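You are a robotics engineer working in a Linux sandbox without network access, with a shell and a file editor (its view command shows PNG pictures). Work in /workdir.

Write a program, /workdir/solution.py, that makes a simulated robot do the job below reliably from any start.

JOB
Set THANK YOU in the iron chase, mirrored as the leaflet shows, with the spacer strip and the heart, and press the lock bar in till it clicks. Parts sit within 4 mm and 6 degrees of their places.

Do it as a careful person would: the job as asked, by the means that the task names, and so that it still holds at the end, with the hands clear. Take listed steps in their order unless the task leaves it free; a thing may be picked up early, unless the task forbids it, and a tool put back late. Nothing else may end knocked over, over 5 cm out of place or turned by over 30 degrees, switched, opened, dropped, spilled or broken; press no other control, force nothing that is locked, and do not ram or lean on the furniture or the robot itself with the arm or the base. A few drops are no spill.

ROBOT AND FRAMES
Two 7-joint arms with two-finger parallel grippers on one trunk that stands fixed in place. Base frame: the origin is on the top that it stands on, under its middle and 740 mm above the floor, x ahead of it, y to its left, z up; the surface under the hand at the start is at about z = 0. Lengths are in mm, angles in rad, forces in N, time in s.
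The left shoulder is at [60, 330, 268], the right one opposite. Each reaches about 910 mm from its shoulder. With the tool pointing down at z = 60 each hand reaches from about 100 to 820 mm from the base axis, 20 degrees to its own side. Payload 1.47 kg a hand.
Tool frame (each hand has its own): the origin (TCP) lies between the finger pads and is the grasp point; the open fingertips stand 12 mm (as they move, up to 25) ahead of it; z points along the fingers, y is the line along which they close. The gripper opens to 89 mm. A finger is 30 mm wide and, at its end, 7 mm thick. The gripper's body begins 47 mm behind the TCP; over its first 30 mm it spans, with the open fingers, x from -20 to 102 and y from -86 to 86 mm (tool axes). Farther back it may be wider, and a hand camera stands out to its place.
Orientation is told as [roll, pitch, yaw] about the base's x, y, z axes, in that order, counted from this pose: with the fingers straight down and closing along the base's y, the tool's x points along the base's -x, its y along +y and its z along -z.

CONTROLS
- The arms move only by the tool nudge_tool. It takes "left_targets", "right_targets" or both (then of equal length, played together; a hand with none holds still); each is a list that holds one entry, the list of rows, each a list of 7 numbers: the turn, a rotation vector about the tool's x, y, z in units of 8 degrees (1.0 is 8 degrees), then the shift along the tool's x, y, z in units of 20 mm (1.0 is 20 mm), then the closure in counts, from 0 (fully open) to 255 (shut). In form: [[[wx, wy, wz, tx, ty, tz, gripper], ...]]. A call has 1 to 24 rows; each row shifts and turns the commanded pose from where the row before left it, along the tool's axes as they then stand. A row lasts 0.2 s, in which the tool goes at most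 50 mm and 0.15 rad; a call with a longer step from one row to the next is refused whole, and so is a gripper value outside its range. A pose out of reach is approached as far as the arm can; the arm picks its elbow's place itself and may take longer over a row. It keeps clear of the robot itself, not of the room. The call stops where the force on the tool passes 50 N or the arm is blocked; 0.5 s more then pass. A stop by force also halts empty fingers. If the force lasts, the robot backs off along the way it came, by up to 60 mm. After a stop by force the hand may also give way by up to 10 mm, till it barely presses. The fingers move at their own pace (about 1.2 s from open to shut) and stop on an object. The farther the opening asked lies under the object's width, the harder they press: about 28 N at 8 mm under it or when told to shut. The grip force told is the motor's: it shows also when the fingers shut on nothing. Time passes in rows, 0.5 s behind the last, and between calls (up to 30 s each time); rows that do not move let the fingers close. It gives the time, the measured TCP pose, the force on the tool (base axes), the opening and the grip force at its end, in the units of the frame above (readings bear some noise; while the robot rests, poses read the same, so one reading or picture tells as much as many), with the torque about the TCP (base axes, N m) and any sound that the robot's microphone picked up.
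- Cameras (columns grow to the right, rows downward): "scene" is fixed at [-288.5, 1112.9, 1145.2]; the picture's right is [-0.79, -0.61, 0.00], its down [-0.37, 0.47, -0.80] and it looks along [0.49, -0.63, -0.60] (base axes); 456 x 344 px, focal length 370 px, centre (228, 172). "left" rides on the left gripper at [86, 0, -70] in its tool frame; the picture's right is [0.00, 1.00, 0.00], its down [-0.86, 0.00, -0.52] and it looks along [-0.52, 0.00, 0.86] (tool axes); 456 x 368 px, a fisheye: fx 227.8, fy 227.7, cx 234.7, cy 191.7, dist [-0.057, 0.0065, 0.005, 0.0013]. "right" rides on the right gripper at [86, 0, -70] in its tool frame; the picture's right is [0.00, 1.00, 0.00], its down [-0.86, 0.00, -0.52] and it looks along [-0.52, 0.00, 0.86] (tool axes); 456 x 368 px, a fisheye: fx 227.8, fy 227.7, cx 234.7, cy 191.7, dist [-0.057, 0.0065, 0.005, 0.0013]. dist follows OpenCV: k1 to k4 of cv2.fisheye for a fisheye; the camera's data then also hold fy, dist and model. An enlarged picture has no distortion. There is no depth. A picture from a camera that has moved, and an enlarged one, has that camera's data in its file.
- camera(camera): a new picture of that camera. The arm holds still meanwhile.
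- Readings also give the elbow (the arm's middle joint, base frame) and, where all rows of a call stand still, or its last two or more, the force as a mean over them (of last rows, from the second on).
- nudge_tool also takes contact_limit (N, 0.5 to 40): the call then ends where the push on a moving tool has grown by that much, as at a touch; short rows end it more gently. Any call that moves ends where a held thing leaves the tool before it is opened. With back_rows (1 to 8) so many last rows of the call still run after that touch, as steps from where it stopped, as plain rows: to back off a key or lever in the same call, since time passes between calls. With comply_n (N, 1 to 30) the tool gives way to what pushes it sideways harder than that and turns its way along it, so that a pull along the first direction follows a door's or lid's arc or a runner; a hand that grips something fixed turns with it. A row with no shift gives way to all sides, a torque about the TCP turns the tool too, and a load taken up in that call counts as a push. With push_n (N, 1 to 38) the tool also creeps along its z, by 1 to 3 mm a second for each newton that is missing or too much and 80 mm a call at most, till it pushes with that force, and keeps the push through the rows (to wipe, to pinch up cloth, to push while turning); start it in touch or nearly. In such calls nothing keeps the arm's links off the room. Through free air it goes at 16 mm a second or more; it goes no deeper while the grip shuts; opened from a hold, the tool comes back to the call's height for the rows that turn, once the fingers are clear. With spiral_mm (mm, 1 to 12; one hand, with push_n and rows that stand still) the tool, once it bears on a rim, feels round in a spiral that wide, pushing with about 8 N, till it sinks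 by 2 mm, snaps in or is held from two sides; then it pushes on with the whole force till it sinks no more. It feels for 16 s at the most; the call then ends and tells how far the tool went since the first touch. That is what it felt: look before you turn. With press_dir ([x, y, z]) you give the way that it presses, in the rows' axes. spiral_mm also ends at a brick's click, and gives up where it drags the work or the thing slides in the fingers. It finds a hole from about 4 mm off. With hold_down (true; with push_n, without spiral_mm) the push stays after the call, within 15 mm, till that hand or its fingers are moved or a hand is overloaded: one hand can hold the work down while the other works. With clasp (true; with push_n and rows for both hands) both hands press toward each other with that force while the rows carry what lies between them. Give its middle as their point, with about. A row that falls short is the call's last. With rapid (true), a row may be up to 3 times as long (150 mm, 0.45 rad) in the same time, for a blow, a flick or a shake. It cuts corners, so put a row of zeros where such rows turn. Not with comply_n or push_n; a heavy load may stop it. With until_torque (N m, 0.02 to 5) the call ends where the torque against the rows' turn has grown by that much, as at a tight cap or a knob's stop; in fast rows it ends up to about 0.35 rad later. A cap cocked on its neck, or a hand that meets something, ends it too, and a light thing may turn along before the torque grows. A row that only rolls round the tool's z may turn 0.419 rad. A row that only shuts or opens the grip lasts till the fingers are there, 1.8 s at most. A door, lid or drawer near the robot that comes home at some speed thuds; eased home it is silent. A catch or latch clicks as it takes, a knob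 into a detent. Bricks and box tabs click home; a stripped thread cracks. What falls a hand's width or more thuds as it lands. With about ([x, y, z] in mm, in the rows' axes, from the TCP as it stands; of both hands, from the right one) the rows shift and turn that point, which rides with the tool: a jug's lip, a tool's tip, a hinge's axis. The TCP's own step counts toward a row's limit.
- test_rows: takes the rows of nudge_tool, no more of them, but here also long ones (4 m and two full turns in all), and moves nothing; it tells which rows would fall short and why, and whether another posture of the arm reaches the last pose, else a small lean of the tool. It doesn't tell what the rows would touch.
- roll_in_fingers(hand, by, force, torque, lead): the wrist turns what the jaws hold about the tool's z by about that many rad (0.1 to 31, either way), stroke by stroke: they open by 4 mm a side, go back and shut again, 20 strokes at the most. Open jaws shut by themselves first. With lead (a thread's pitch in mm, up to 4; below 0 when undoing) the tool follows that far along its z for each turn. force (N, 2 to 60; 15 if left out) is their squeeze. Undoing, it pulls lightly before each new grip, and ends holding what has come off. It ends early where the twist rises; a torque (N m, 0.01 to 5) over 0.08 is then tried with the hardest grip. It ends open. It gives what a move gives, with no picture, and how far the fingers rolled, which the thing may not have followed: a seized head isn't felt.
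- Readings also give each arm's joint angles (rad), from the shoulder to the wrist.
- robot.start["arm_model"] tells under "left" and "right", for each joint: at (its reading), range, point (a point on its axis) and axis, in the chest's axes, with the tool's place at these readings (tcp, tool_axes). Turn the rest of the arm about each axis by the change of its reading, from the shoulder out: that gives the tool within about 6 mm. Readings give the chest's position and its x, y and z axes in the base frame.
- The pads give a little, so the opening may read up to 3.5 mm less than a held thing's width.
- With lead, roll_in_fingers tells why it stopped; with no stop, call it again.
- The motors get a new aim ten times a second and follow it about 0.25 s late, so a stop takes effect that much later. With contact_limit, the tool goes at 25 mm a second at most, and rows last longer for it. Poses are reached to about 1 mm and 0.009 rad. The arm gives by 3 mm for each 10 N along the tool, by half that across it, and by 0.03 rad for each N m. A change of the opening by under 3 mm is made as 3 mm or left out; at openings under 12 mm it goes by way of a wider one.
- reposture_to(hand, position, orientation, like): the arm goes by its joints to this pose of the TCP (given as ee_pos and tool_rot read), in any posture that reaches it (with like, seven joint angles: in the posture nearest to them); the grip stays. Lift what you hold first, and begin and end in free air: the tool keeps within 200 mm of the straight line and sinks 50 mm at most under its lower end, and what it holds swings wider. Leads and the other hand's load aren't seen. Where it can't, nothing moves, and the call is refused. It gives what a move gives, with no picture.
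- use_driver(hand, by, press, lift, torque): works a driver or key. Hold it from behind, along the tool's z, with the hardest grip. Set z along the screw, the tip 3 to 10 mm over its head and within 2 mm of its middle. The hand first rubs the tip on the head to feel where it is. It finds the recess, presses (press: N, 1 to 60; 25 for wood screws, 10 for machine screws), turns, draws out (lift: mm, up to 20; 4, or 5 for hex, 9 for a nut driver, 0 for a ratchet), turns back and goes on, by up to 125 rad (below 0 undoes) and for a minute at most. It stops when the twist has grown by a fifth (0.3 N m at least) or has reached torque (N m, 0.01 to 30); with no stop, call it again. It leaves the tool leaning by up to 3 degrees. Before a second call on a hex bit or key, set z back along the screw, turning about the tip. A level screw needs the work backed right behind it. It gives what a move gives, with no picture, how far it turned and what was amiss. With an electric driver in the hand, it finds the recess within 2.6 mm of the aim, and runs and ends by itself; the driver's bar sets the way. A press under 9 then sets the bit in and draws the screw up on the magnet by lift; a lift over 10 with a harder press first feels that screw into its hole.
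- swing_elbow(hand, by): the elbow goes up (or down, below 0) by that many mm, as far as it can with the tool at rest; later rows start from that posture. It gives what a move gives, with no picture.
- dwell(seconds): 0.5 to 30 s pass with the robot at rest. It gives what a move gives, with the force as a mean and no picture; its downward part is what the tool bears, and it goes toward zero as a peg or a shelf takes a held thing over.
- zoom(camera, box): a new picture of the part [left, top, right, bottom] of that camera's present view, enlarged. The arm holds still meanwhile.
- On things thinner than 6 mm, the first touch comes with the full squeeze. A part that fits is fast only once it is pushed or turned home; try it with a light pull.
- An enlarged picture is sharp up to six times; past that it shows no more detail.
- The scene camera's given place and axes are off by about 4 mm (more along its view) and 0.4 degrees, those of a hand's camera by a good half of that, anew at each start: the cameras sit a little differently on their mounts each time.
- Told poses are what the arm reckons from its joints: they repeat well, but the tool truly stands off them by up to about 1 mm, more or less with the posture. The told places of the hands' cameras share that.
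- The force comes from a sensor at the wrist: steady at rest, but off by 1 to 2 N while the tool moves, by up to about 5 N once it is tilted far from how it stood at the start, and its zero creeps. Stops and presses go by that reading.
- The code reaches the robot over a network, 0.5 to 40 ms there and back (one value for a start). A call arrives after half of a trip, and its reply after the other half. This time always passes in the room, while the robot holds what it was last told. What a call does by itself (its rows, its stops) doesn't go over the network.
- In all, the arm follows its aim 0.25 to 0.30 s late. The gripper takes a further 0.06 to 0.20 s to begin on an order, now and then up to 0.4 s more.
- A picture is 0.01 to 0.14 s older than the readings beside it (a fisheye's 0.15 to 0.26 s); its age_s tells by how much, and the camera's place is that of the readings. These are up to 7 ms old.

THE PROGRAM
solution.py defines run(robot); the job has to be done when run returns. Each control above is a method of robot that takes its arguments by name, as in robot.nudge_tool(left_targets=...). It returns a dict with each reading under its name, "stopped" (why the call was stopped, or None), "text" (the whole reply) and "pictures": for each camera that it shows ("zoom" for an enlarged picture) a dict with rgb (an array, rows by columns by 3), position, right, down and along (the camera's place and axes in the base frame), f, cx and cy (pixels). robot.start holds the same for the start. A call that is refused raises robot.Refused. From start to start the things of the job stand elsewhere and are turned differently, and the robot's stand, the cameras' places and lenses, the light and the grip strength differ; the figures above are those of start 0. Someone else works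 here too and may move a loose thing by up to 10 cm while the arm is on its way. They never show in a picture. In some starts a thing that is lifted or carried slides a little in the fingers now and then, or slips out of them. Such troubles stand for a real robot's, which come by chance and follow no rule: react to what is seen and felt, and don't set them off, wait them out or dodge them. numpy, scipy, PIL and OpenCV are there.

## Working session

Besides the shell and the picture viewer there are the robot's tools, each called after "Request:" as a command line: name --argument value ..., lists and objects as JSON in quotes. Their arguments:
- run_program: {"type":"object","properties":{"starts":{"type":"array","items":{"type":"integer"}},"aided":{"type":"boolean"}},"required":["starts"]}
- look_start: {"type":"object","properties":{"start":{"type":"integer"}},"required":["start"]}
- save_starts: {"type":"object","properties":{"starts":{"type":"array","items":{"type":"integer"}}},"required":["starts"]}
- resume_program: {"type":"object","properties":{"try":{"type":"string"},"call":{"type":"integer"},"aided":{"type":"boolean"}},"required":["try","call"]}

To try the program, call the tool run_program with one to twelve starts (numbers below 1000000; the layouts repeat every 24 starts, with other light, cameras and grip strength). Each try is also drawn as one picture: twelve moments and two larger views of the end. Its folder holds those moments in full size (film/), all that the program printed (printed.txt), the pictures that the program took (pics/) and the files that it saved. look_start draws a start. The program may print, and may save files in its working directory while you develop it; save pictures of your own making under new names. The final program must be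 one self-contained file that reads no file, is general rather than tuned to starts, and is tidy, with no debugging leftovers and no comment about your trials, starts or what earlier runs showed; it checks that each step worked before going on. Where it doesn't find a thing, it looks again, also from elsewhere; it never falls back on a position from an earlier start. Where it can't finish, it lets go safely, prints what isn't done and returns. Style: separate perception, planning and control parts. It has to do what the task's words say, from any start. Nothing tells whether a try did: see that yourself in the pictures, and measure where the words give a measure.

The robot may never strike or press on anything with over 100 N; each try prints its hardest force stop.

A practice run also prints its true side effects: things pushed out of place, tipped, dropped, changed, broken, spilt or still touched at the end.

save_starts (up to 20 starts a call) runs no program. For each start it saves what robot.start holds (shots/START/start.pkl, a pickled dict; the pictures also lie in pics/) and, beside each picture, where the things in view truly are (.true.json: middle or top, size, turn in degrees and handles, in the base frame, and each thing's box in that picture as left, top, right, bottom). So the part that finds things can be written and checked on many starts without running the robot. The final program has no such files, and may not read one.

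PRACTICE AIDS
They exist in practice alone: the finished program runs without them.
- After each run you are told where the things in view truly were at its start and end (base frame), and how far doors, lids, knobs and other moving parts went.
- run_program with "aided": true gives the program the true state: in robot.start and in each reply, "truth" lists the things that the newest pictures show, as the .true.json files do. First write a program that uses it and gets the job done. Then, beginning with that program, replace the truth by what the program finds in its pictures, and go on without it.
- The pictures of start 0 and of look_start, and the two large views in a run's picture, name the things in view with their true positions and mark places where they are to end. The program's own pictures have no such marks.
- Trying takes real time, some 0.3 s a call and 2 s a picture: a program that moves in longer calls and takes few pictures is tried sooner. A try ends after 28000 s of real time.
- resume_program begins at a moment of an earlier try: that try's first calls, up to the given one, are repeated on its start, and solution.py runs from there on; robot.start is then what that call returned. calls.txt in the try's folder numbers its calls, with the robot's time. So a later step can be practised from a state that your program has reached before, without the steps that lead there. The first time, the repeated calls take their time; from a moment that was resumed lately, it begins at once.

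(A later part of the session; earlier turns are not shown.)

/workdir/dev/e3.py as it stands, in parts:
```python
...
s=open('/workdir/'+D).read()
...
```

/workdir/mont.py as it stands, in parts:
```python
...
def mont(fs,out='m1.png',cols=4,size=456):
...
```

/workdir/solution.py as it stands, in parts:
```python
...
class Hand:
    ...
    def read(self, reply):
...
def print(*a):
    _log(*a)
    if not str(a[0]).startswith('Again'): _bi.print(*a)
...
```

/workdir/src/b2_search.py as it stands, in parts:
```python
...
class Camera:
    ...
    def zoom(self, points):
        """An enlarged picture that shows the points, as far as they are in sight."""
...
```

```bash
cd /workdir && tail -c +29001 src/b2_search.py; ls runs/048_start176; cat build.sh
```

```text
upports, others):
        """The pose of a part that lies near the guess, among the boxes `others`, or None."""
        views, boxes = self.close_views(shape, guess, 18), others + self.own_boxes()
        if shape in STRIPS:
            fit = fit_strip(views, shape, guess, supports, others, boxes)
            flipped = fit.frame @ turn(np.pi * X)
            if not any(face_shows(shape, apply(inverse(frame), views[0].eye))
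                       for frame in (fit.frame, flipped)) and flipped[:3, 2] @ guess[:3, 2] > 0:
                fit.frame = flipped
        elif upper_axis(guess)[2] < 1:
            fit = fit_tumbled(views, shape, guess, boxes)
        else:
            fits = [fit_block(views, shape, guess, supports, boxes)]
            if fits[0].score < 0.85:
                spot = guess[:3, 3] * (1, 1, 0) + 29 * Z
                match = identify_block(views, spot, supports, boxes, shape)
                fits += [match[1]] if match else []
            fit = fit_shape(views, shape, max(fits, key=lambda fit: fit.score).frame, 1.2,
                            boxes=boxes, slack=(10, 10, 10, 0.01, 0.01, 0.5))
            if fit.score < 0.75:
                tumbled = fit_tumbled(views, shape, guess, boxes)
                fit = tumbled if tumbled.score > max(fit.score + 0.1, 0.78) else fit
        if fit.score > 0.62 and looks_like(shape, views, fit.frame):
            frame = nearest_twin(shape, fit.frame, guess)
            upside_down = not shape.face and upper_axis(frame).sum() < 0
            return frame @ turn(np.pi * X * upside_down)

    def measure_held(self, shape, grasp):
        """The tool's pose in the frame of the part that it holds, or None if that is unclear."""
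        guess, boxes = self.hand.pose @ inverse(grasp), self.own_boxes()
        views = self.close_views(shape, guess, 7)
        across = abs(grasp[:3, 1])
        slack = np.r_[3 - 1.5 * across, 0.01 + 0.15 * across]
        fit = fit_shape(views, shape, guess, boxes=boxes, slack=slack)
        if fit.score < 0.8:
            slides = [guess @ pose(grasp[:3, :3] @ (x, 0, z), rotation(angle * across))
                      for x in (-10, -5, 0, 5, 10) for z in (0, 4) for angle in (-0.2, 0, 0.2)]
            fit = max([fit] + [fit_shape(views, shape, slide, 3.0, boxes=boxes, slack=slack)
                               for slide in slides], key=lambda one: one.evidence)
        if fit.score > 0.55:
            return inverse(fit.frame) @ self.hand.pose

    def measure_offered(self, shape, guess, boxes):
        """The pose of a strip that the other hand holds out, or None."""
        fit = best_fit(self.close_views(shape, guess, 12), shape, spread(guess, 4.0), 3.5,
                       boxes=boxes + self.own_boxes(), slack=(4, 4, 2, 0.02, 0.03, 0.05))
        return fit.frame if fit.score > 0.5 else None

    def measure_chase(self, guess, contents, boxes, from_above):
        """The chase's pose near the guess, or None.

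        Only from above does enough of it show to tell its height and tilt.
        """
        views = self.close_views(CHASE, guess, (10, 10, 0))
        boxes = boxes + self.own_boxes() + grown(placed(guess, contents), 1.5)
        fit = (fit_whole_chase if from_above else refit_chase)(views, guess, boxes)
        return fit.frame if fit.score > (0.6 if from_above else 0.42) else None
calls.txt
film
film.png
fits.pkl
log.txt
pics
printed.txt
solution.py
states.pkl
#!/bin/bash
cd /workdir; cat src/*.py > solution.py; [ "$1" = final ] || cat dev/hook.py >> solution.py; [ -n "$2" ] && cat "$2" >> solution.py; python3 -c "import ast;ast.parse(open('solution.py').read())"; python3 -m pyflakes solution.py 2>/dev/null | head; wc -l solution.py
```

```bash
cd /workdir && ./build.sh final && awk 'length>100' solution.py | wc -l; grep -nE 'truth|open\(|pickle|np\.load|imread|imwrite|TODO|debug' solution.py; md5sum solution.py; cp solution.py dev/final_050.py; head -30 summ.py
```

```text
2642 solution.py
0
ba15c1c2e50be0713fde76d0930eed68  solution.py
import json,glob,pickle
def things(s):
    th={}
    for c in ['scene','left','right']:
        for t in json.load(open(f'shots/{s}/pics/000_{c}.true.json'))['things']:
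            th[t['name']]=t
    return th
if __name__=='__main__':
  for s in range(24):
    th=things(s)
    d=pickle.load(open(f'shots/{s}/start.pkl','rb'))
    print('---',s,[int(v) for v in d['left_ee_pos']],[int(v) for v in d['right_ee_pos']])
    o=[]
    for n,t in sorted(th.items()):
        n=n.replace('letter ','').replace(' block','')[:6]
        if 'size' not in t: o.append(str(t)); continue
        o.append(f"{n}({t['centre'][0]:.0f},{t['centre'][1]:.0f},{t['centre'][2]:.0f} y{t['yaw']:.0f}"+(f" T{t['tilt']})" if t['tilt'] else ")"))
    print(' '.join(o))
```

Request:
run_program --starts '[200,201,202,203,204,205,206,207,208,209,210,211]' --aided false

```text
start 200: the program ran to its end; ended at 823 s after 559 calls; force stops 0; side effects: none; picture: runs/050_start200/film.png
truly, at the start (base frame, mm): iron chase middle [238.0, 29.0, 18.0], turned -82.0 degrees; letter t block middle [453.0, 453.0, 20.0], turned -43.0 degrees; letter h block middle [500.0, -67.0, 20.0], turned 146.0 degrees; letter a block middle [195.0, 326.0, 17.0], turned -40.0 degrees; letter n block middle [231.0, 203.0, 20.0], turned -59.0 degrees; letter k block middle [392.0, 519.0, 18.0], turned 169.0 degrees; letter y block middle [497.0, 318.0, 20.0], turned 98.0 degrees; letter o block middle [457.0, 73.0, 20.0], turned 169.0 degrees; letter u block middle [213.0, -105.0, 20.0], turned -66.0 degrees; heart block middle [419.0, -33.0, 20.0], turned -153.0 degrees; spacer strip middle [400.0, 198.0, 17.0], turned 49.0 degrees; lock bar middle [200.0, 499.0, 15.0], turned -42.0 degrees; letter l block middle [360.0, 410.0, 20.0], turned -100.0 degrees; green work mat middle [360.0, 50.0, 4.0], turned -90.0 degrees; wood type leaflet middle [638.0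, 241.0, 133.0], turned -89.0 degrees; letter e block middle [275.0, 270.0, 20.0], turned -86.0 degrees
truly, at the end (base frame, mm): iron chase middle [238.0, 29.0, 18.0], turned -82.0 degrees; letter t block middle [280.0, -23.0, 24.0], turned -82.0 degrees; letter h block middle [276.0, 4.0, 24.0], turned 98.0 degrees; letter a block middle [272.0, 33.0, 24.0], turned -82.0 degrees; letter n block middle [268.0, 62.0, 24.0], turned 98.0 degrees; letter k block middle [264.0, 89.0, 24.0], turned -82.0 degrees; letter y block middle [230.0, -30.0, 24.0], turned -82.0 degrees; letter o block middle [226.0, -1.0, 24.0], turned 98.0 degrees; letter u block middle [221.0, 28.0, 24.0], turned -82.0 degrees; heart block middle [216.0, 68.0, 24.0], turned -82.0 degrees; spacer strip middle [247.0, 30.0, 21.0], turned -82.0 degrees; lock bar middle [192.0, 22.0, 23.0], turned 98.0 degrees
Again: the A has slid too far in the fingers.
Again: the O is not where it was.
THANK YOU is set and locked.

start 201: the program ran to its end; ended at 779 s after 517 calls; force stops 0; side effects: none; picture: runs/050_start201/film.png
truly, at the start (base frame, mm): iron chase middle [158.0, -42.0, 17.0], turned 173.0 degrees; letter t block middle [323.0, 386.0, 20.0], turned 45.0 degrees; letter h block middle [470.0, -29.0, 17.0], turned 68.0 degrees; letter a block middle [179.0, 598.0, 20.0], turned 159.0 degrees; letter n block middle [265.0, 352.0, 20.0], turned -10.0 degrees; letter k block middle [367.0, 238.0, 20.0], turned -103.0 degrees; letter y block middle [364.0, 467.0, 20.0], turned 1.0 degrees; letter o block middle [172.0, 483.0, 20.0], turned -29.0 degrees; letter u block middle [164.0, -159.0, 20.0], turned 124.0 degrees; heart block middle [375.0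, 105.0, 20.0], turned 167.0 degrees; spacer strip middle [387.0, 349.0, 17.0], turned -86.0 degrees; lock bar middle [337.0, 639.0, 16.0], turned 4.0 degrees; receipt printer plug middle [770.0, 30.0, 186.0], turned 90.0 degrees; outlet box middle [770.0, 30.0, 172.0], turned 90.0 degrees; letter l block middle [310.0, 560.0, 20.0], turned -100.0 degrees; butterfly seal box middle [822.0, 158.0, 192.0], turned -92.0 degrees
truly, at the end (base frame, mm): iron chase middle [157.0, -42.0, 17.0], turned 173.0 degrees; letter t block middle [95.0, -69.0, 18.0], turned 173.0 degrees; letter h block middle [122.0, -73.0, 21.0], turned 173.0 degrees; letter a block middle [151.0, -76.0, 23.0], turned 173.0 degrees; letter n block middle [180.0, -80.0, 25.0], turned -7.0 degrees; letter k block middle [208.0, -83.0, 28.0], turned 173.0 degrees; letter y block middle [102.0, -19.0, 19.0], turned 173.0 degrees; letter o block middle [131.0, -22.0, 21.0], turned -7.0 degrees; letter u block middle [160.0, -26.0, 24.0], turned 173.0 degrees; heart block middle [201.0, -31.0, 27.0], turned 173.0 degrees; spacer strip middle [154.0, -51.0, 21.0], turned -7.0 degrees; lock bar middle [162.0, 4.0, 23.0], turned -6.0 degrees; letter l block middle [310.0, 560.0, 20.0], turned -100.0 degrees
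Again: the arm does not get there.
Again: the arm does not get there.
Again: the arm does not get there.
Again: the arm does not get there.
Again: the arm does not get there.
Again: the arm does not get there.
THANK YOU is set and locked.

start 202: the program ran to its end; ended at 746 s after 499 calls; force stops 0; side effects: none; picture: runs/050_start202/film.png
truly, at the start (base frame, mm): iron chase middle [252.0, 67.0, 18.0], turned -172.0 degrees; letter t block middle [335.0, 303.0, 20.0], turned 97.0 degrees; letter h block middle [428.0, -64.0, 20.0], turned -29.0 degrees; letter a block middle [206.0, 501.0, 19.0], turned -65.0 degrees; letter n block middle [259.0, -82.0, 20.0], turned 38.0 degrees; letter k block middle [194.0, 400.0, 19.0], turned 81.0 degrees; letter y block middle [383.0, 85.0, 20.0], turned 69.0 degrees; letter o block middle [307.0, 490.0, 20.0], turned -64.0 degrees; letter u block middle [220.0, -404.0, 20.0], turned -128.0 degrees; heart block middle [542.0, -226.0, 12.0], turned 174.0 degrees; spacer strip middle [469.0, 112.0, 17.0], turned -124.0 degrees; lock bar middle [484.0, 465.0, 16.0], turned 86.0 degrees; letter l block middle [349.0, 395.0, 20.0], turned -100.0 degrees; wood type leaflet middle [629.0, 294.0, 133.0], turned -90.0 degrees; green work mat middle [351.0, 35.0, 4.0], turned -90.0 degrees; letter e block middle [265.0, 255.0, 20.0], turned -86.0 degrees
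truly, at the end (base frame, mm): iron chase middle [251.0, 67.0, 18.0], turned -172.0 degrees; letter t block middle [200.0, 25.0, 24.0], turned -172.0 degrees; letter h block middle [227.0, 29.0, 24.0], turned 8.0 degrees; letter a block middle [256.0, 33.0, 24.0], turned -172.0 degrees; letter n block middle [285.0, 37.0, 24.0], turned -172.0 degrees; letter k block middle [312.0, 41.0, 24.0], turned -172.0 degrees; letter y block middle [193.0, 75.0, 24.0], turned -172.0 degrees; letter o block middle [222.0, 80.0, 24.0], turned 8.0 degrees; letter u block middle [251.0, 84.0, 24.0], turned -172.0 degrees; heart block middle [292.0, 90.0, 24.0], turned -172.0 degrees; spacer strip middle [252.0, 58.0, 21.0], turned 8.0 degrees; lock bar middle [245.0, 113.0, 23.0], turned 8.0 degrees
THANK YOU is set and locked.

start 203: the program ran to its end; ended at 837 s after 548 calls; force stops 0; side effects: none; picture: runs/050_start203/film.png
truly, at the start (base frame, mm): iron chase middle [179.0, 29.0, 18.0], turned -110.0 degrees; letter t block middle [405.0, 104.0, 20.0], turned 45.0 degrees; letter h block middle [411.0, -110.0, 20.0], turned -79.0 degrees; letter a block middle [448.0, 453.0, 20.0], turned -19.0 degrees; letter n block middle [140.0, 186.0, 16.0], turned 73.0 degrees; letter k block middle [189.0, 403.0, 20.0], turned 8.0 degrees; letter y block middle [438.0, 263.0, 20.0], turned -85.0 degrees; letter o block middle [424.0, 356.0, 20.0], turned -109.0 degrees; letter u block middle [176.0, -400.0, 20.0], turned -46.0 degrees; heart block middle [476.0, -331.0, 17.0], turned -122.0 degrees; spacer strip middle [336.0, 215.0, 17.0], turned -1.0 degrees; lock bar middle [349.0, 506.0, 16.0], turned 29.0 degrees; wood type leaflet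 middle [584.0, 240.0, 133.0], turned -90.0 degrees; green work mat middle [310.0, 50.0, 4.0], turned -90.0 degrees; letter e block middle [225.0, 270.0, 20.0], turned -86.0 degrees; letter l block middle [310.0, 410.0, 20.0], turned -100.0 degrees
truly, at the end (base frame, mm): iron chase middle [179.0, 28.0, 18.0], turned -110.0 degrees; letter t block middle [191.0, -37.0, 24.0], turned -110.0 degrees; letter h block middle [201.0, -12.0, 24.0], turned 70.0 degrees; letter a block middle [211.0, 16.0, 24.0], turned -110.0 degrees; letter n block middle [221.0, 43.0, 24.0], turned 70.0 degrees; letter k block middle [231.0, 69.0, 24.0], turned -110.0 degrees; letter y block middle [144.0, -19.0, 24.0], turned -110.0 degrees; letter o block middle [154.0, 9.0, 24.0], turned 70.0 degrees; letter u block middle [164.0, 36.0, 24.0], turned -110.0 degrees; heart block middle [178.0, 74.0, 24.0], turned -110.0 degrees; spacer strip middle [187.0, 26.0, 21.0], turned 70.0 degrees; lock bar middle [135.0, 45.0, 23.0], turned 69.0 degrees
Again: the fingers missed the A.
THANK YOU is set and locked.

start 204: the program ran to its end; ended at 868 s after 571 calls; force stops 0; side effects: none; picture: runs/050_start204/film.png
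truly, at the start (base frame, mm): iron chase middle [244.0, 169.0, 18.0], turned 103.0 degrees; letter t block middle [195.0, 426.0, 17.0], turned -119.0 degrees; letter h block middle [378.0, -18.0, 20.0], turned -166.0 degrees; letter a block middle [345.0, 308.0, 20.0], turned 8.0 degrees; letter n block middle [310.0, 23.0, 20.0], turned 31.0 degrees; letter k block middle [194.0, 347.0, 17.0], turned 44.0 degrees; letter y block middle [494.0, 282.0, 20.0], turned -129.0 degrees; letter o block middle [251.0, 579.0, 20.0], turned 105.0 degrees; letter u block middle [176.0, -135.0, 15.0], turned 60.0 degrees; heart block middle [483.0, -79.0, 20.0], turned -129.0 degrees; spacer strip middle [417.0, 361.0, 17.0], turned 10.0 degrees; lock bar middle [251.0, 493.0, 16.0], turned -176.0 degrees; green work mat middle [354.0, 149.0, 4.0], turned -90.0 degrees; letter l block middle [356.0, 509.0, 20.0], turned -100.0 degrees; wood type leaflet middle [634.0, 340.0, 133.0], turned -90.0 degrees
truly, at the end (base frame, mm): iron chase middle [243.0, 169.0, 18.0], turned 103.0 degrees; letter t block middle [198.0, 218.0, 24.0], turned 103.0 degrees; letter h block middle [204.0, 191.0, 24.0], turned -77.0 degrees; letter a block middle [210.0, 163.0, 24.0], turned 103.0 degrees; letter n block middle [216.0, 134.0, 24.0], turned 103.0 degrees; letter k block middle [222.0, 107.0, 24.0], turned 103.0 degrees; letter y block middle [248.0, 228.0, 24.0], turned 102.0 degrees; letter o block middle [254.0, 200.0, 24.0], turned 102.0 degrees; letter u block middle [260.0, 171.0, 24.0], turned 102.0 degrees; heart block middle [269.0, 131.0, 24.0], turned 102.0 degrees; spacer strip middle [235.0, 168.0, 21.0], turned -77.0 degrees; lock bar middle [289.0, 180.0, 23.0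], turned 103.0 degrees
Again: the fingers missed the Y.
Again: the lock bar slipped out.
THANK YOU is set and locked.

start 205: the program ran to its end; ended at 2009 s after 1393 calls; force stops 0; side effects: none; picture: runs/050_start205/film.png
truly, at the start (base frame, mm): iron chase middle [173.0, -492.0, 18.0], turned 179.0 degrees; letter t block middle [160.0, 93.0, 20.0], turned -146.0 degrees; letter h block middle [355.0, -410.0, 20.0], turned -100.0 degrees; letter a block middle [147.0, 219.0, 18.0], turned 101.0 degrees; letter n block middle [249.0, -377.0, 20.0], turned -101.0 degrees; letter k block middle [166.0, -28.0, 20.0], turned -65.0 degrees; letter y block middle [216.0, 235.0, 20.0], turned 66.0 degrees; letter o block middle [418.0, 191.0, 20.0], turned 176.0 degrees; letter u block middle [159.0, -321.0, 20.0], turned 152.0 degrees; heart block middle [366.0, -502.0, 20.0], turned 94.0 degrees; spacer strip middle [359.0, -80.0, 17.0], turned 154.0 degrees; lock bar middle [309.0, 48.0, 16.0], turned 85.0 degrees; receipt printer plug middle [770.0, -370.0, 186.0], turned 90.0 degrees; outlet box middle [770.0, -370.0, 172.0], turned 90.0 degrees; butterfly seal box middle [822.0, -242.0, 192.0], turned -92.0 degrees; butterfly seal box middle [822.0, -239.0, 180.0], turned -89.0 degrees
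truly, at the end (base frame, mm): iron chase middle [172.0, -492.0, 18.0], turned 179.0 degrees; letter t block middle [114.0, -525.0, 24.0], turned 179.0 degrees; letter h block middle [142.0, -526.0, 24.0], turned 179.0 degrees; letter a block middle [171.0, -526.0, 24.0], turned 179.0 degrees; letter n block middle [201.0, -526.0, 24.0], turned -1.0 degrees; letter k block middle [228.0, -527.0, 24.0], turned 179.0 degrees; letter y block middle [116.0, -474.0, 24.0], turned 179.0 degrees; letter o block middle [145.0, -475.0, 24.0], turned 179.0 degrees; letter u block middle [175.0, -475.0, 24.0], turned 179.0 degrees; heart block middle [216.0, -475.0, 24.0], turned 179.0 degrees; spacer strip middle [172.0, -501.0, 21.0], turned 179.0 degrees; lock bar middle [173.0, -445.0, 24.0], turned 179.0 degrees
Again: the H slipped out.
Again: the N is not where it was.
Again: the O slipped out.
Again: the arm does not get there.
Again: the arm does not get there.
Again: the arm does not get there.
Again: the arm does not get there.
Again: the lock bar does not lie right in its slot.
Again: the fingers missed the lock bar.
Again: the fingers missed the lock bar.
Again: the chase is not where it was.
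Again: the fingers missed the lock bar.
Again: the chase is not where it was.
Again: the fingers missed the lock bar.
Again: the lock bar is not where it was.
Not done: lock bar, the click; the lock bar is nowhere to be seen.

start 206: the program ran to its end; ended at 840 s after 546 calls; force stops 0; side effects: none; picture: runs/050_start206/film.png
truly, at the start (base frame, mm): iron chase middle [190.0, 21.0, 18.0], turned -168.0 degrees; letter t block middle [299.0, 196.0, 20.0], turned 105.0 degrees; letter h block middle [380.0, -312.0, 20.0], turned 153.0 degrees; letter a block middle [360.0, 178.0, 20.0], turned 15.0 degrees; letter n block middle [238.0, 136.0, 20.0], turned -79.0 degrees; letter k block middle [291.0, 288.0, 20.0], turned -48.0 degrees; letter y block middle [443.0, 390.0, 20.0], turned -130.0 degrees; letter o block middle [236.0, 546.0, 20.0], turned 22.0 degrees; heart block middle [475.0, -86.0, 17.0], turned 57.0 degrees; spacer strip middle [411.0, 282.0, 17.0], turned 119.0 degrees; lock bar middle [257.0, 436.0, 16.0], turned 96.0 degrees; wood type leaflet middle [584.0, 290.0, 133.0], turned -90.0 degrees; letter l block middle [310.0, 460.0, 20.0], turned -100.0 degrees; letter e block middle [225.0, 320.0, 20.0], turned -86.0 degrees; receipt printer plug middle [770.0, -70.0, 186.0], turned 90.0 degrees; outlet box middle [770.0, -70.0, 172.0], turned 90.0 degrees
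truly, at the end (base frame, mm): iron chase middle [190.0, 21.0, 18.0], turned -168.0 degrees; letter t block middle [141.0, -25.0, 24.0], turned -168.0 degrees; letter h block middle [168.0, -19.0, 24.0], turned 12.0 degrees; letter a block middle [196.0, -13.0, 24.0], turned -168.0 degrees; letter n block middle [225.0, -7.0, 24.0], turned 12.0 degrees; letter k block middle [252.0, -1.0, 24.0], turned -168.0 degrees; letter y block middle [131.0, 25.0, 24.0], turned -168.0 degrees; letter o block middle [160.0, 31.0, 24.0], turned 12.0 degrees; letter u block middle [188.0, 38.0, 24.0], turned -168.0 degrees; heart block middle [228.0, 46.0, 24.0], turned -168.0 degrees; spacer strip middle [191.0, 12.0, 21.0], turned -168.0 degrees; lock bar middle [180.0, 67.0, 23.0], turned -168.0 degrees
Again: the U has slid too far in the fingers.
THANK YOU is set and locked.

start 207: the program ran to its end; ended at 766 s after 523 calls; force stops 0; side effects: none; picture: runs/050_start207/film.png
truly, at the start (base frame, mm): iron chase middle [180.0, 97.0, 18.0], turned 2.0 degrees; letter t block middle [157.0, 478.0, 17.0], turned -20.0 degrees; letter h block middle [476.0, 31.0, 17.0], turned 89.0 degrees; letter a block middle [158.0, 583.0, 18.0], turned 172.0 degrees; letter k block middle [320.0, 626.0, 20.0], turned 7.0 degrees; letter y block middle [240.0, 648.0, 20.0], turned 84.0 degrees; letter o block middle [238.0, 382.0, 20.0], turned 12.0 degrees; letter u block middle [237.0, -43.0, 20.0], turned 27.0 degrees; heart block middle [480.0, -50.0, 17.0], turned -32.0 degrees; spacer strip middle [279.0, 476.0, 17.0], turned -7.0 degrees; lock bar middle [452.0, 622.0, 16.0], turned 87.0 degrees; receipt printer plug middle [770.0, 30.0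, 186.0], turned 90.0 degrees; outlet box middle [770.0, 30.0, 172.0], turned 90.0 degrees; green work mat middle [314.0, 215.0, 4.0], turned -90.0 degrees; butterfly seal box middle [821.0, 161.0, 180.0], turned -89.0 degrees; butterfly seal box middle [820.0, 160.0, 167.0], turned -94.0 degrees
truly, at the end (base frame, mm): iron chase middle [180.0, 97.0, 18.0], turned 2.0 degrees; letter t block middle [237.0, 133.0, 24.0], turned 2.0 degrees; letter h block middle [209.0, 132.0, 24.0], turned 2.0 degrees; letter a block middle [180.0, 132.0, 24.0], turned 2.0 degrees; letter n block middle [151.0, 131.0, 24.0], turned 2.0 degrees; letter k block middle [123.0, 130.0, 24.0], turned 2.0 degrees; letter y block middle [237.0, 82.0, 24.0], turned 2.0 degrees; letter o block middle [208.0, 81.0, 24.0], turned 2.0 degrees; letter u block middle [179.0, 80.0, 24.0], turned 2.0 degrees; heart block middle [138.0, 79.0, 24.0], turned 2.0 degrees; spacer strip middle [180.0, 106.0, 21.0], turned 2.0 degrees; lock bar middle [182.0, 50.0, 23.0], turned 2.0 degrees; letter l block middle [315.0, 575.0, 20.0], turned -100.0 degrees
THANK YOU is set and locked.

start 208: the program ran to its end; ended at 1007 s after 686 calls; force stops 0; side effects: none; picture: runs/050_start208/film.png
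truly, at the start (base frame, mm): iron chase middle [183.0, 62.0, 18.0], turned -137.0 degrees; letter t block middle [448.0, 116.0, 20.0], turned -168.0 degrees; letter h block middle [402.0, -337.0, 20.0], turned 3.0 degrees; letter a block middle [261.0, 331.0, 20.0], turned 95.0 degrees; letter n block middle [145.0, -114.0, 17.0], turned -64.0 degrees; letter k block middle [422.0, 359.0, 20.0], turned -62.0 degrees; letter y block middle [151.0, 260.0, 17.0], turned 7.0 degrees; letter o block middle [233.0, 490.0, 20.0], turned 73.0 degrees; letter u block middle [32.0, -112.0, 12.0], turned 108.0 degrees; heart block middle [483.0, -235.0, 16.0], turned 63.0 degrees; spacer strip middle [408.0, 237.0, 17.0], turned -116.0 degrees; lock bar middle [421.0, 464.0, 16.0], turned -127.0 degrees; letter l block middle [310.0, 410.0, 20.0], turned -100.0 degrees; wood type leaflet middle [584.0, 240.0, 133.0], turned -90.0 degrees; green work mat middle [310.0, 50.0, 4.0], turned -90.0 degrees; receipt printer plug middle [770.0, -120.0, 186.0], turned 90.0 degrees
truly, at the end (base frame, mm): iron chase middle [183.0, 61.0, 18.0], turned -137.0 degrees; letter t block middle [164.0, -3.0, 24.0], turned -137.0 degrees; letter a block middle [206.0, 36.0, 24.0], turned -137.0 degrees; letter n block middle [227.0, 56.0, 24.0], turned 43.0 degrees; letter k block middle [248.0, 75.0, 24.0], turned -137.0 degrees; letter y block middle [130.0, 35.0, 24.0], turned -137.0 degrees; letter o block middle [152.0, 55.0, 24.0], turned 43.0 degrees; letter u block middle [173.0, 75.0, 24.0], turned -137.0 degrees; heart block middle [203.0, 103.0, 24.0], turned -137.0 degrees; spacer strip middle [188.0, 55.0, 21.0], turned 43.0 degrees; lock bar middle [151.0, 96.0, 23.0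], turned -137.0 degrees
Again: the A is not where it was.
Again: the arm does not get there.
Again: the arm does not get there.
Again: the arm does not get there.
Again: the arm does not get there.
Again: the arm does not get there.
Again: the arm does not get there.
Again: the arm does not get there.
Again: the arm does not get there.
Again: the arm does not get there.
Again: the arm does not get there.
Again: the arm does not get there.
Again: the arm does not get there.
Again: the arm does not get there.
Again: the arm does not get there.
Again: the arm does not get there.
Again: the arm does not get there.
Again: the arm does not get there.
Again: the arm does not get there.
Again: the arm does not get there.
Again: the arm does not get there.
Again: the arm does not get there.
THANK YOU is set and locked.

start 209: the program ran to its end; ended at 758 s after 512 calls; force stops 0; side effects: none; picture: runs/050_start209/film.png
truly, at the start (base frame, mm): iron chase middle [247.0, 163.0, 18.0], turned -113.0 degrees; letter t block middle [441.0, 257.0, 20.0], turned 167.0 degrees; letter h block middle [368.0, -83.0, 20.0], turned 10.0 degrees; letter a block middle [179.0, 552.0, 20.0], turned -69.0 degrees; letter n block middle [235.0, 349.0, 20.0], turned 53.0 degrees; letter k block middle [446.0, 472.0, 20.0], turned -156.0 degrees; letter y block middle [334.0, 443.0, 20.0], turned -147.0 degrees; letter o block middle [380.0, 272.0, 20.0], turned 14.0 degrees; letter u block middle [173.0, -155.0, 20.0], turned -32.0 degrees; heart block middle [421.0, 91.0, 20.0], turned -76.0 degrees; spacer strip middle [182.0, 417.0, 17.0], turned 94.0 degrees; lock bar middle [220.0, 646.0, 16.0], turned 159.0 degrees; receipt printer plug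 middle [770.0, 30.0, 186.0], turned 90.0 degrees; outlet box middle [770.0, 30.0, 172.0], turned 90.0 degrees; green work mat middle [318.0, 221.0, 4.0], turned -90.0 degrees; butterfly seal box middle [821.0, 161.0, 180.0], turned -89.0 degrees
truly, at the end (base frame, mm): iron chase middle [247.0, 163.0, 18.0], turned -113.0 degrees; letter t block middle [256.0, 97.0, 24.0], turned -113.0 degrees; letter h block middle [267.0, 122.0, 24.0], turned -113.0 degrees; letter a block middle [278.0, 149.0, 24.0], turned -113.0 degrees; letter n block middle [290.0, 176.0, 24.0], turned -113.0 degrees; letter k block middle [300.0, 202.0, 24.0], turned -113.0 degrees; letter y block middle [210.0, 117.0, 24.0], turned -113.0 degrees; letter o block middle [221.0, 145.0, 24.0], turned -113.0 degrees; letter u block middle [232.0, 171.0, 24.0], turned -113.0 degrees; heart block middle [248.0, 209.0, 24.0], turned -113.0 degrees; spacer strip middle [255.0, 160.0, 21.0], turned -113.0 degrees; lock bar middle [204.0, 181.0, 23.0], turned -113.0 degrees; letter l block middle [316.0, 581.0, 20.0], turned -99.0 degrees
THANK YOU is set and locked.

start 210: the program ran to its end; ended at 787 s after 532 calls; force stops 0; side effects: none; picture: runs/050_start210/film.png
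truly, at the start (base frame, mm): iron chase middle [236.0, 150.0, 18.0], turned 117.0 degrees; letter t block middle [491.0, 246.0, 20.0], turned -148.0 degrees; letter h block middle [338.0, -111.0, 20.0], turned -78.0 degrees; letter a block middle [291.0, 566.0, 20.0], turned 48.0 degrees; letter n block middle [317.0, 291.0, 20.0], turned -113.0 degrees; letter k block middle [382.0, 296.0, 20.0], turned -40.0 degrees; letter y block middle [197.0, 426.0, 17.0], turned 30.0 degrees; letter o block middle [338.0, 373.0, 20.0], turned 13.0 degrees; letter u block middle [240.0, -94.0, 20.0], turned 115.0 degrees; heart block middle [333.0, -37.0, 20.0], turned -129.0 degrees; spacer strip middle [435.0, 320.0, 17.0], turned -86.0 degrees; lock bar middle [480.0, 449.0, 16.0], turned 100.0 degrees; green work mat middle [360.0, 150.0, 4.0], turned -90.0 degrees; letter l block middle [360.0, 510.0, 20.0], turned -100.0 degrees; letter e block middle [275.0, 370.0, 20.0], turned -86.0 degrees; wood type leaflet middle [631.0, 327.0, 133.0], turned -91.0 degrees
truly, at the end (base frame, mm): iron chase middle [236.0, 151.0, 18.0], turned 117.0 degrees; letter t block middle [180.0, 186.0, 24.0], turned 117.0 degrees; letter h block middle [192.0, 162.0, 24.0], turned -63.0 degrees; letter a block middle [205.0, 136.0, 24.0], turned 117.0 degrees; letter n block middle [219.0, 110.0, 24.0], turned -63.0 degrees; letter k block middle [231.0, 85.0, 24.0], turned 117.0 degrees; letter y block middle [225.0, 209.0, 24.0], turned 117.0 degrees; letter o block middle [239.0, 183.0, 24.0], turned -63.0 degrees; letter u block middle [252.0, 157.0, 24.0], turned 117.0 degrees; heart block middle [270.0, 121.0, 24.0], turned 117.0 degrees; spacer strip middle [228.0, 147.0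, 21.0], turned -63.0 degrees; lock bar middle [278.0, 172.0, 23.0], turned 117.0 degrees
Again: the arm does not get there.
THANK YOU is set and locked.

start 211: the program ran to its end; ended at 793 s after 557 calls; force stops 0; side effects: none; picture: runs/050_start211/film.png
truly, at the start (base frame, mm): iron chase middle [161.0, -26.0, 18.0], turned 102.0 degrees; letter t block middle [168.0, 600.0, 20.0], turned 19.0 degrees; letter h block middle [309.0, 66.0, 20.0], turned -172.0 degrees; letter a block middle [220.0, 521.0, 20.0], turned -98.0 degrees; letter n block middle [173.0, 266.0, 20.0], turned -130.0 degrees; letter k block middle [446.0, 428.0, 20.0], turned 88.0 degrees; letter y block middle [387.0, 489.0, 20.0], turned 158.0 degrees; letter o block middle [162.0, 498.0, 20.0], turned -22.0 degrees; heart block middle [471.0, -94.0, 18.0], turned 52.0 degrees; spacer strip middle [369.0, 335.0, 17.0], turned -53.0 degrees; lock bar middle [334.0, 643.0, 16.0], turned -9.0 degrees; green work mat middle [310.0, 200.0, 4.0], turned -90.0 degrees; receipt printer plug middle [770.0, 30.0, 186.0], turned 90.0 degrees; outlet box middle [770.0, 30.0, 172.0], turned 90.0 degrees; wood type leaflet middle [584.0, 390.0, 133.0], turned -90.0 degrees; butterfly seal box middle [822.0, 159.0, 192.0], turned -92.0 degrees
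truly, at the end (base frame, mm): iron chase middle [159.0, -26.0, 18.0], turned 102.0 degrees; letter t block middle [114.0, 23.0, 24.0], turned 102.0 degrees; letter h block middle [120.0, -4.0, 24.0], turned -78.0 degrees; letter a block middle [126.0, -32.0, 24.0], turned 102.0 degrees; letter n block middle [132.0, -61.0, 24.0], turned -78.0 degrees; letter k block middle [138.0, -88.0, 24.0], turned 102.0 degrees; letter o block middle [170.0, 4.0, 24.0], turned -78.0 degrees; letter u block middle [176.0, -24.0, 24.0], turned 102.0 degrees; heart block middle [185.0, -64.0, 24.0], turned 102.0 degrees; spacer strip middle [151.0, -27.0, 21.0], turned -78.0 degrees; lock bar middle [205.0, -16.0, 23.0], turned 102.0 degrees; letter l block middle [310.0, 560.0, 20.0], turned -100.0 degrees
Again: the fingers missed the T.
Again: the O slipped out.
THANK YOU is set and locked.
```

```bash
cd /workdir && md5sum solution.py dev/final_050.py && mkdir -p dev/ends && cat > dev/ends/050.txt <<'E'
200 238,29,18,-82 T 280,-23,24,-82 H 276,4,24,98 A 272,33,24,-82 N 268,62,24,98 K 264,89,24,-82 Y 230,-30,24,-82 O 226,-1,24,98 U 221,28,24,-82 heart 216,68,24,-82 spacer 247,30,21,-82 bar 192,22,23,98
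201 157,-42,17,173 T 95,-69,18,173 H 122,-73,21,173 A 151,-76,23,173 N 180,-80,25,-7 K 208,-83,28,173 Y 102,-19,19,173 O 131,-22,21,-7 U 160,-26,24,173 heart 201,-31,27,173 spacer 154,-51,21,-7 bar 162,4,23,-6
202 251,67,18,-172 T 200,25,24,-172 H 227,29,24,8 A 256,33,24,-172 N 285,37,24,-172 K 312,41,24,-172 Y 193,75,24,-172 O 222,80,24,8 U 251,84,24,-172 heart 292,90,24,-172 spacer 252,58,21,8 bar 245,113,23,8
203 179,28,18,-110 T 191,-37,24,-110 H 201,-12,24,70 A 211,16,24,-110 N 221,43,24,70 K 231,69,24,-110 Y 144,-19,24,-110 O 154,9,24,70 U 164,36,24,-110 heart 178,74,24,-110 spacer 187,26,21,70 bar 135,45,23,69
204 243,169,18,103 T 198,218,24,103 H 204,191,24,-77 A 210,163,24,103 N 216,134,24,103 K 222,107,24,103 Y 248,228,24,102 O 254,200,24,102 U 260,171,24,102 heart 269,131,24,102 spacer 235,168,21,-77 bar 289,180,23,103
205 172,-492,18,179 T 114,-525,24,179 H 142,-526,24,179 A 171,-526,24,179 N 201,-526,24,-1 K 228,-527,24,179 Y 116,-474,24,179 O 145,-475,24,179 U 175,-475,24,179 heart 216,-475,24,179 spacer 172,-501,21,179 bar 173,-445,24,179
206 190,21,18,-168 T 141,-25,24,-168 H 168,-19,24,12 A 196,-13,24,-168 N 225,-7,24,12 K 252,-1,24,-168 Y 131,25,24,-168 O 160,31,24,12 U 188,38,24,-168 heart 228,46,24,-168 spacer 191,12,21,-168 bar 180,67,23,-168
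207 180,97,18,2 T 237,133,24,2 H 209,132,24,2 A 180,132,24,2 N 151,131,24,2 K 123,130,24,2 Y 237,82,24,2 O 208,81,24,2 U 179,80,24,2 heart 138,79,24,2 spacer 180,106,21,2 bar 182,50,23,2
208 183,61,18,-137 T 164,-3,24,-137 A 206,36,24,-137 N 227,56,24,43 K 248,75,24,-137 Y 130,35,24,-137 O 152,55,24,43 U 173,75,24,-137 heart 203,103,24,-137 spacer 188,55,21,43 bar 151,96,23,-137
209 247,163,18,-113 T 256,97,24,-113 H 267,122,24,-113 A 278,149,24,-113 N 290,176,24,-113 K 300,202,24,-113 Y 210,117,24,-113 O 221,145,24,-113 U 232,171,24,-113 heart 248,209,24,-113 spacer 255,160,21,-113 bar 204,181,23,-113
210 236,151,18,117 T 180,186,24,117 H 192,162,24,-63 A 205,136,24,117 N 219,110,24,-63 K 231,85,24,117 Y 225,209,24,117 O 239,183,24,-63 U 252,157,24,117 heart 270,121,24,117 spacer 228,147,21,-63 bar 278,172,23,117
211 159,-26,18,102 T 114,23,24,102 H 120,-4,24,-78 A 126,-32,24,102 N 132,-61,24,-78 K 138,-88,24,102 O 170,4,24,-78 U 176,-24,24,102 heart 185,-64,24,102 spacer 151,-27,21,-78 bar 205,-16,23,102
E
cat > dev/ends.py <<'E'
import sys,numpy as np
ns={}; exec(open('/workdir/src/a_geometry.py').read(),ns)
S=dict(ns['BLOCKS'],spacer=ns['SPACER'],bar=ns['LOCK_BAR'])
for l in open(sys.argv[1]):
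    w=l.split(); c=np.array(w[1].split(','),float); a=np.radians(c[3]); R=np.array([[np.cos(a),np.sin(a)],[-np.sin(a),np.cos(a)]])
    worst=(0,'');ang=0;seen=set()
    for n,v in zip(w[2::2],w[3::2]):
        v=np.array(v.split(','),float); s=S[n]; seen.add(s)
        want=ns['slot_of'](s)[:2,3]-ns['PLAY']/2*(bool(s.relief),1)   # centred in the play
        d=np.linalg.norm(R@(v[:2]-c[:2])-want); worst=max(worst,(d,n))
        p=180 if s.reversible else 360; ang=max(ang,abs((v[3]-c[3]+p/2)%p-p/2))
    print(w[0],'worst %.1f mm (%s), %.0f deg'%(*worst,ang),'not listed:',[s.name for s in ns['STEPS'] if s not in seen])
E
python3 dev/ends.py dev/ends/050.txt; ls runs/050_start205 runs/050_start205/pics | head -14; ls runs/050_start205/pics | wc -l
```

```text
ba15c1c2e50be0713fde76d0930eed68  solution.py
ba15c1c2e50be0713fde76d0930eed68  dev/final_050.py
200 worst 2.3 mm (O), 0 deg not listed: []
201 worst 2.5 mm (H), 1 deg not listed: []
202 worst 1.6 mm (Y), 0 deg not listed: []
203 worst 1.5 mm (K), 1 deg not listed: []
204 worst 1.6 mm (N), 1 deg not listed: []
205 worst 1.4 mm (O), 0 deg not listed: []
206 worst 1.8 mm (O), 0 deg not listed: []
207 worst 2.3 mm (N), 0 deg not listed: []
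208 worst 1.1 mm (T), 0 deg not listed: ['H']
209 worst 1.8 mm (Y), 0 deg not listed: []
210 worst 1.4 mm (heart), 0 deg not listed: []
211 worst 1.3 mm (U), 0 deg not listed: ['Y']
runs/050_start205:
calls.txt
film
film.png
pics
printed.txt
solution.py

runs/050_start205/pics:
000_left.json
000_left.png
000_right.json
000_right.png
000_scene.json
1422
```

View /workdir/runs/050_start205/film.png

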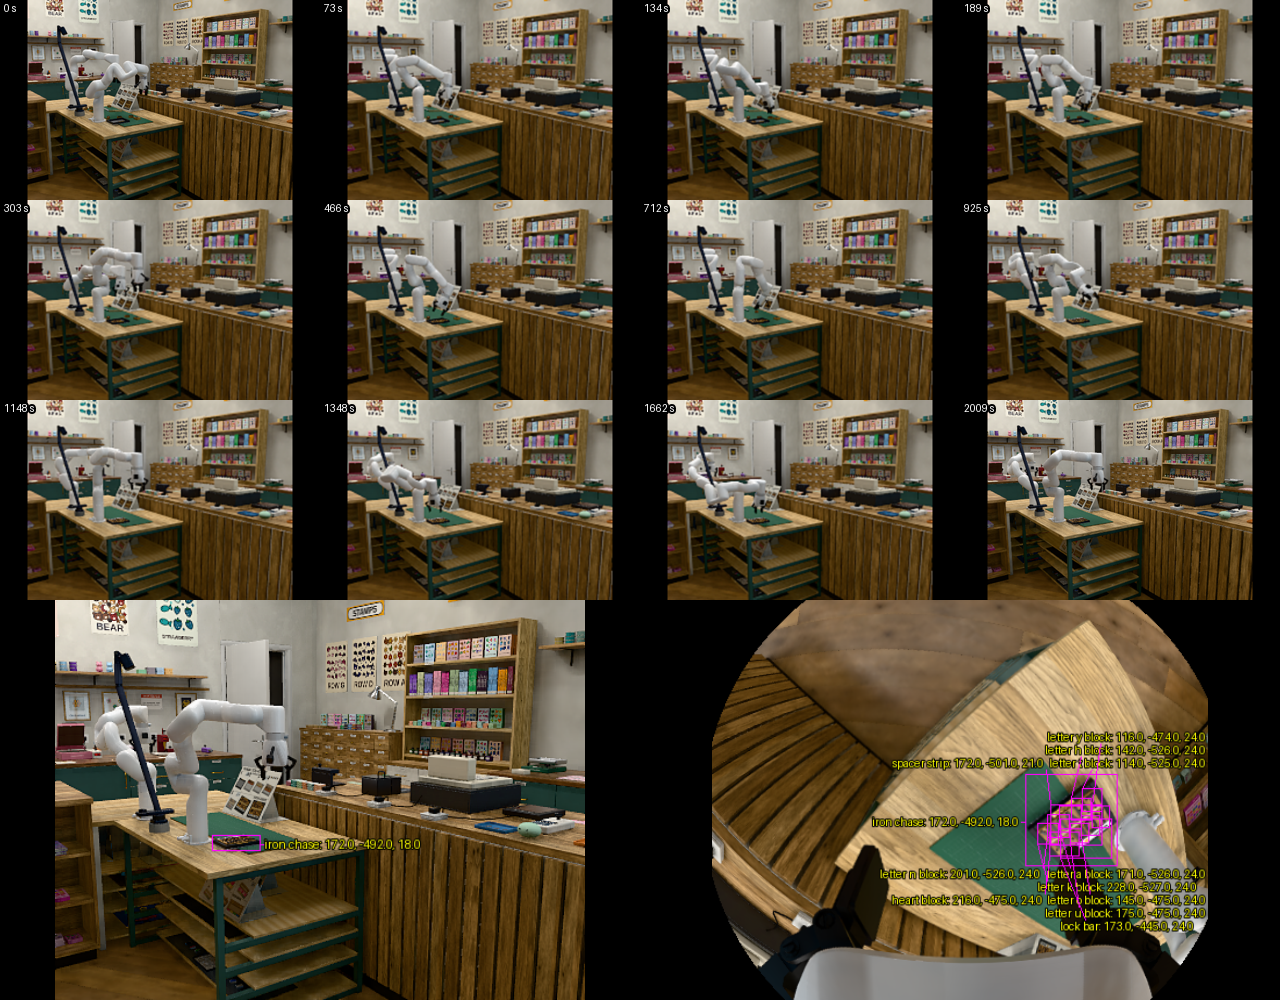

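```bash
cd /workdir && cat mont.py | head -20; python3 - <<'E'
import re
L=open('runs/050_start205/calls.txt').read().splitlines()
z=[l.split()[0]+'@'+l.split()[1] for l in L if 'zoom' in l and 930<float(l.split()[1])<1300]
print(' '.join(z))
E
ls runs/050_start205/pics | grep png | sed -n '200,206p'; for s in 208 211; do ls runs/050_start$s/pics | grep png | tail -20 | tr '\n' ' '; echo; done
```

```text
import cv2,numpy as np,glob,sys
def mont(fs,out='m1.png',cols=4,size=456):
    ims=[]
    for x in fs:
        im=cv2.imread(x) if isinstance(x,str) else x
        s=size/max(im.shape[:2]);im=cv2.resize(im,None,fx=s,fy=s,interpolation=cv2.INTER_AREA if s<1 else cv2.INTER_CUBIC)
        c=np.zeros((size,size,3),np.uint8);c[:im.shape[0],:im.shape[1]]=im[:size,:size]
        if isinstance(x,str): cv2.putText(c,x.split('/')[-1][:-4],(3,14),0,.5,(0,255,255),1)
        ims.append(c)
    while len(ims)%cols: ims.append(ims[0]*0)
    cv2.imwrite(out,np.vstack([np.hstack(ims[i:i+cols]) for i in range(0,len(ims),cols)]))
if __name__=='__main__':
    mont(sys.argv[3:],cols=int(sys.argv[1]),size=int(sys.argv[2]))
606@934.0 607@934.0 623@960.5 624@960.5 625@960.5 626@960.6 627@979.9 628@981.8 629@988.5 630@989.8 631@991.0 638@1003.2 639@1003.2 640@1003.2 641@1003.3 642@1005.8 643@1006.7 644@1007.5 645@1008.3 646@1008.7 647@1009.8 648@1010.6 649@1011.3 652@1015.4 653@1015.4 654@1015.5 655@1015.5 656@1016.8 657@1017.7 658@1018.5 659@1019.4 660@1020.2 661@1021.2 662@1021.9 663@1022.6 664@1023.4 665@1024.0 671@1035.0 672@1035.1 673@1035.1 674@1035.1 675@1036.5 676@1037.1 677@1037.7 678@1038.1 681@1042.1 682@1042.1 683@1042.1 684@1042.1 685@1050.4 686@1051.4 687@1052.5 688@1054.1 689@1055.6 690@1057.0 691@1058.6 692@1059.5 693@1060.0 694@1061.0 705@1081.8 706@1081.8 722@1109.9 723@1109.9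 724@1110.0 725@1110.0 726@1126.8 727@1128.2 728@1131.7 729@1134.8 730@1136.3 731@1137.1 732@1138.8 738@1149.0 739@1149.0 740@1149.0 741@1149.0 742@1150.7 743@1151.8 744@1152.5 745@1153.2 746@1153.9 747@1154.5 748@1155.1 749@1155.8 750@1156.5 753@1160.7 754@1160.7 755@1160.7 756@1160.7 757@1162.4 758@1163.3 759@1164.1 760@1164.9 761@1165.5 762@1166.4 763@1167.1 764@1167.8 765@1168.3 771@1178.4 772@1178.4 773@1178.4 774@1178.4 775@1179.8 776@1180.3 777@1180.8 778@1181.4 781@1185.4 782@1185.5 783@1185.5 784@1185.5 785@1194.7 786@1195.8 787@1197.8 788@1199.6 789@1201.2 790@1201.6 791@1202.1 792@1202.7 793@1203.5 796@1208.2 797@1208.2 798@1208.2 799@1208.2 800@1215.9 801@1219.6 802@1220.7 803@1221.6 804@1223.4 805@1224.4 806@1225.7 809@1230.3 810@1230.3 813@1233.8 814@1233.8 815@1233.8 816@1233.8 817@1246.9 818@1251.7 819@1252.5 825@1263.8 826@1263.9 827@1263.9 828@1263.9 829@1266.0 830@1266.9 831@1267.6 832@1268.4 833@1269.1 834@1269.5 835@1270.4 836@1271.1 837@1271.8 840@1275.8 841@1275.8 842@1275.8 843@1275.8 844@1277.1 845@1277.8 846@1278.6 847@1279.3 848@1279.8 849@1280.8 850@1281.5 851@1282.0 857@1294.1 858@1294.1 859@1294.1 860@1294.1 861@1295.4 862@1296.0 863@1296.6 864@1297.0
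1214_zoom.png
1215_zoom.png
1216_zoom.png
1217_zoom.png
1218_zoom.png
1219_zoom.png
1222_zoom.png
697_zoom.png 698_zoom.png 699_zoom.png 704_zoom.png 705_zoom.png 721_zoom.png 722_zoom.png 723_zoom.png 724_zoom.png 725_zoom.png 726_zoom.png 727_zoom.png 728_zoom.png 729_zoom.png 730_zoom.png 731_zoom.png 732_zoom.png 733_zoom.png 734_zoom.png 735_zoom.png 
567_zoom.png 568_zoom.png 569_zoom.png 573_zoom.png 574_zoom.png 587_zoom.png 588_zoom.png 589_zoom.png 590_zoom.png 591_zoom.png 592_zoom.png 593_zoom.png 594_zoom.png 595_zoom.png 596_zoom.png 597_zoom.png 598_zoom.png 599_zoom.png 600_zoom.png 601_zoom.png 
```

```bash
cd /workdir && python3 - <<'E'
import glob,os
fs=sorted((int(os.path.basename(f).split('_')[0]),f) for f in glob.glob('runs/050_start205/pics/*zoom.png'))
L=open('runs/050_start205/calls.txt').read().splitlines()
z=[(int(l.split()[0]),float(l.split()[1])) for l in L if 'zoom' in l]
print(len(fs),len(z))
m={c:f for (c,t),(n,f) in zip(z,fs)}
print([(c,t,os.path.basename(m[c])[:4]) for c,t in z if 780<t<965])
from mont import mont
sel=[m[c] for c,t in z if 840<t<965][-12:]
mont(sel,cols=4,size=380)
a=sorted(glob.glob('runs/050_start208/pics/*zoom.png'))[-15:-13]+sorted(glob.glob('runs/050_start211/pics/*zoom.png'))[-15:-13]
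mont(a,'m2.png',cols=4,size=380)
E
```

```text
708 708
[(502, 789.2, '549_'), (503, 789.2, '550_'), (504, 789.7, '551_'), (505, 789.7, '552_'), (506, 789.8, '553_'), (507, 789.8, '554_'), (508, 789.9, '555_'), (509, 789.9, '556_'), (510, 790.3, '557_'), (511, 790.3, '558_'), (512, 790.4, '559_'), (513, 790.7, '560_'), (514, 790.7, '562_'), (519, 803.9, '567_'), (520, 803.9, '568_'), (528, 821.6, '576_'), (529, 821.6, '577_'), (538, 834.7, '587_'), (539, 834.7, '588_'), (545, 844.1, '594_'), (546, 844.1, '595_'), (557, 864.8, '606_'), (558, 864.8, '607_'), (567, 880.8, '617_'), (568, 880.8, '618_'), (578, 896.5, '628_'), (579, 896.5, '629_'), (580, 896.5, '630_'), (581, 896.5, '631_'), (592, 911.0, '642_'), (593, 911.0, '643_'), (594, 912.5, '644_'), (595, 912.5, '645_'), (606, 934.0, '657_'), (607, 934.0, '658_'), (623, 960.5, '674_'), (624, 960.5, '675_'), (625, 960.5, '676_'), (626, 960.6, '677_')]
```

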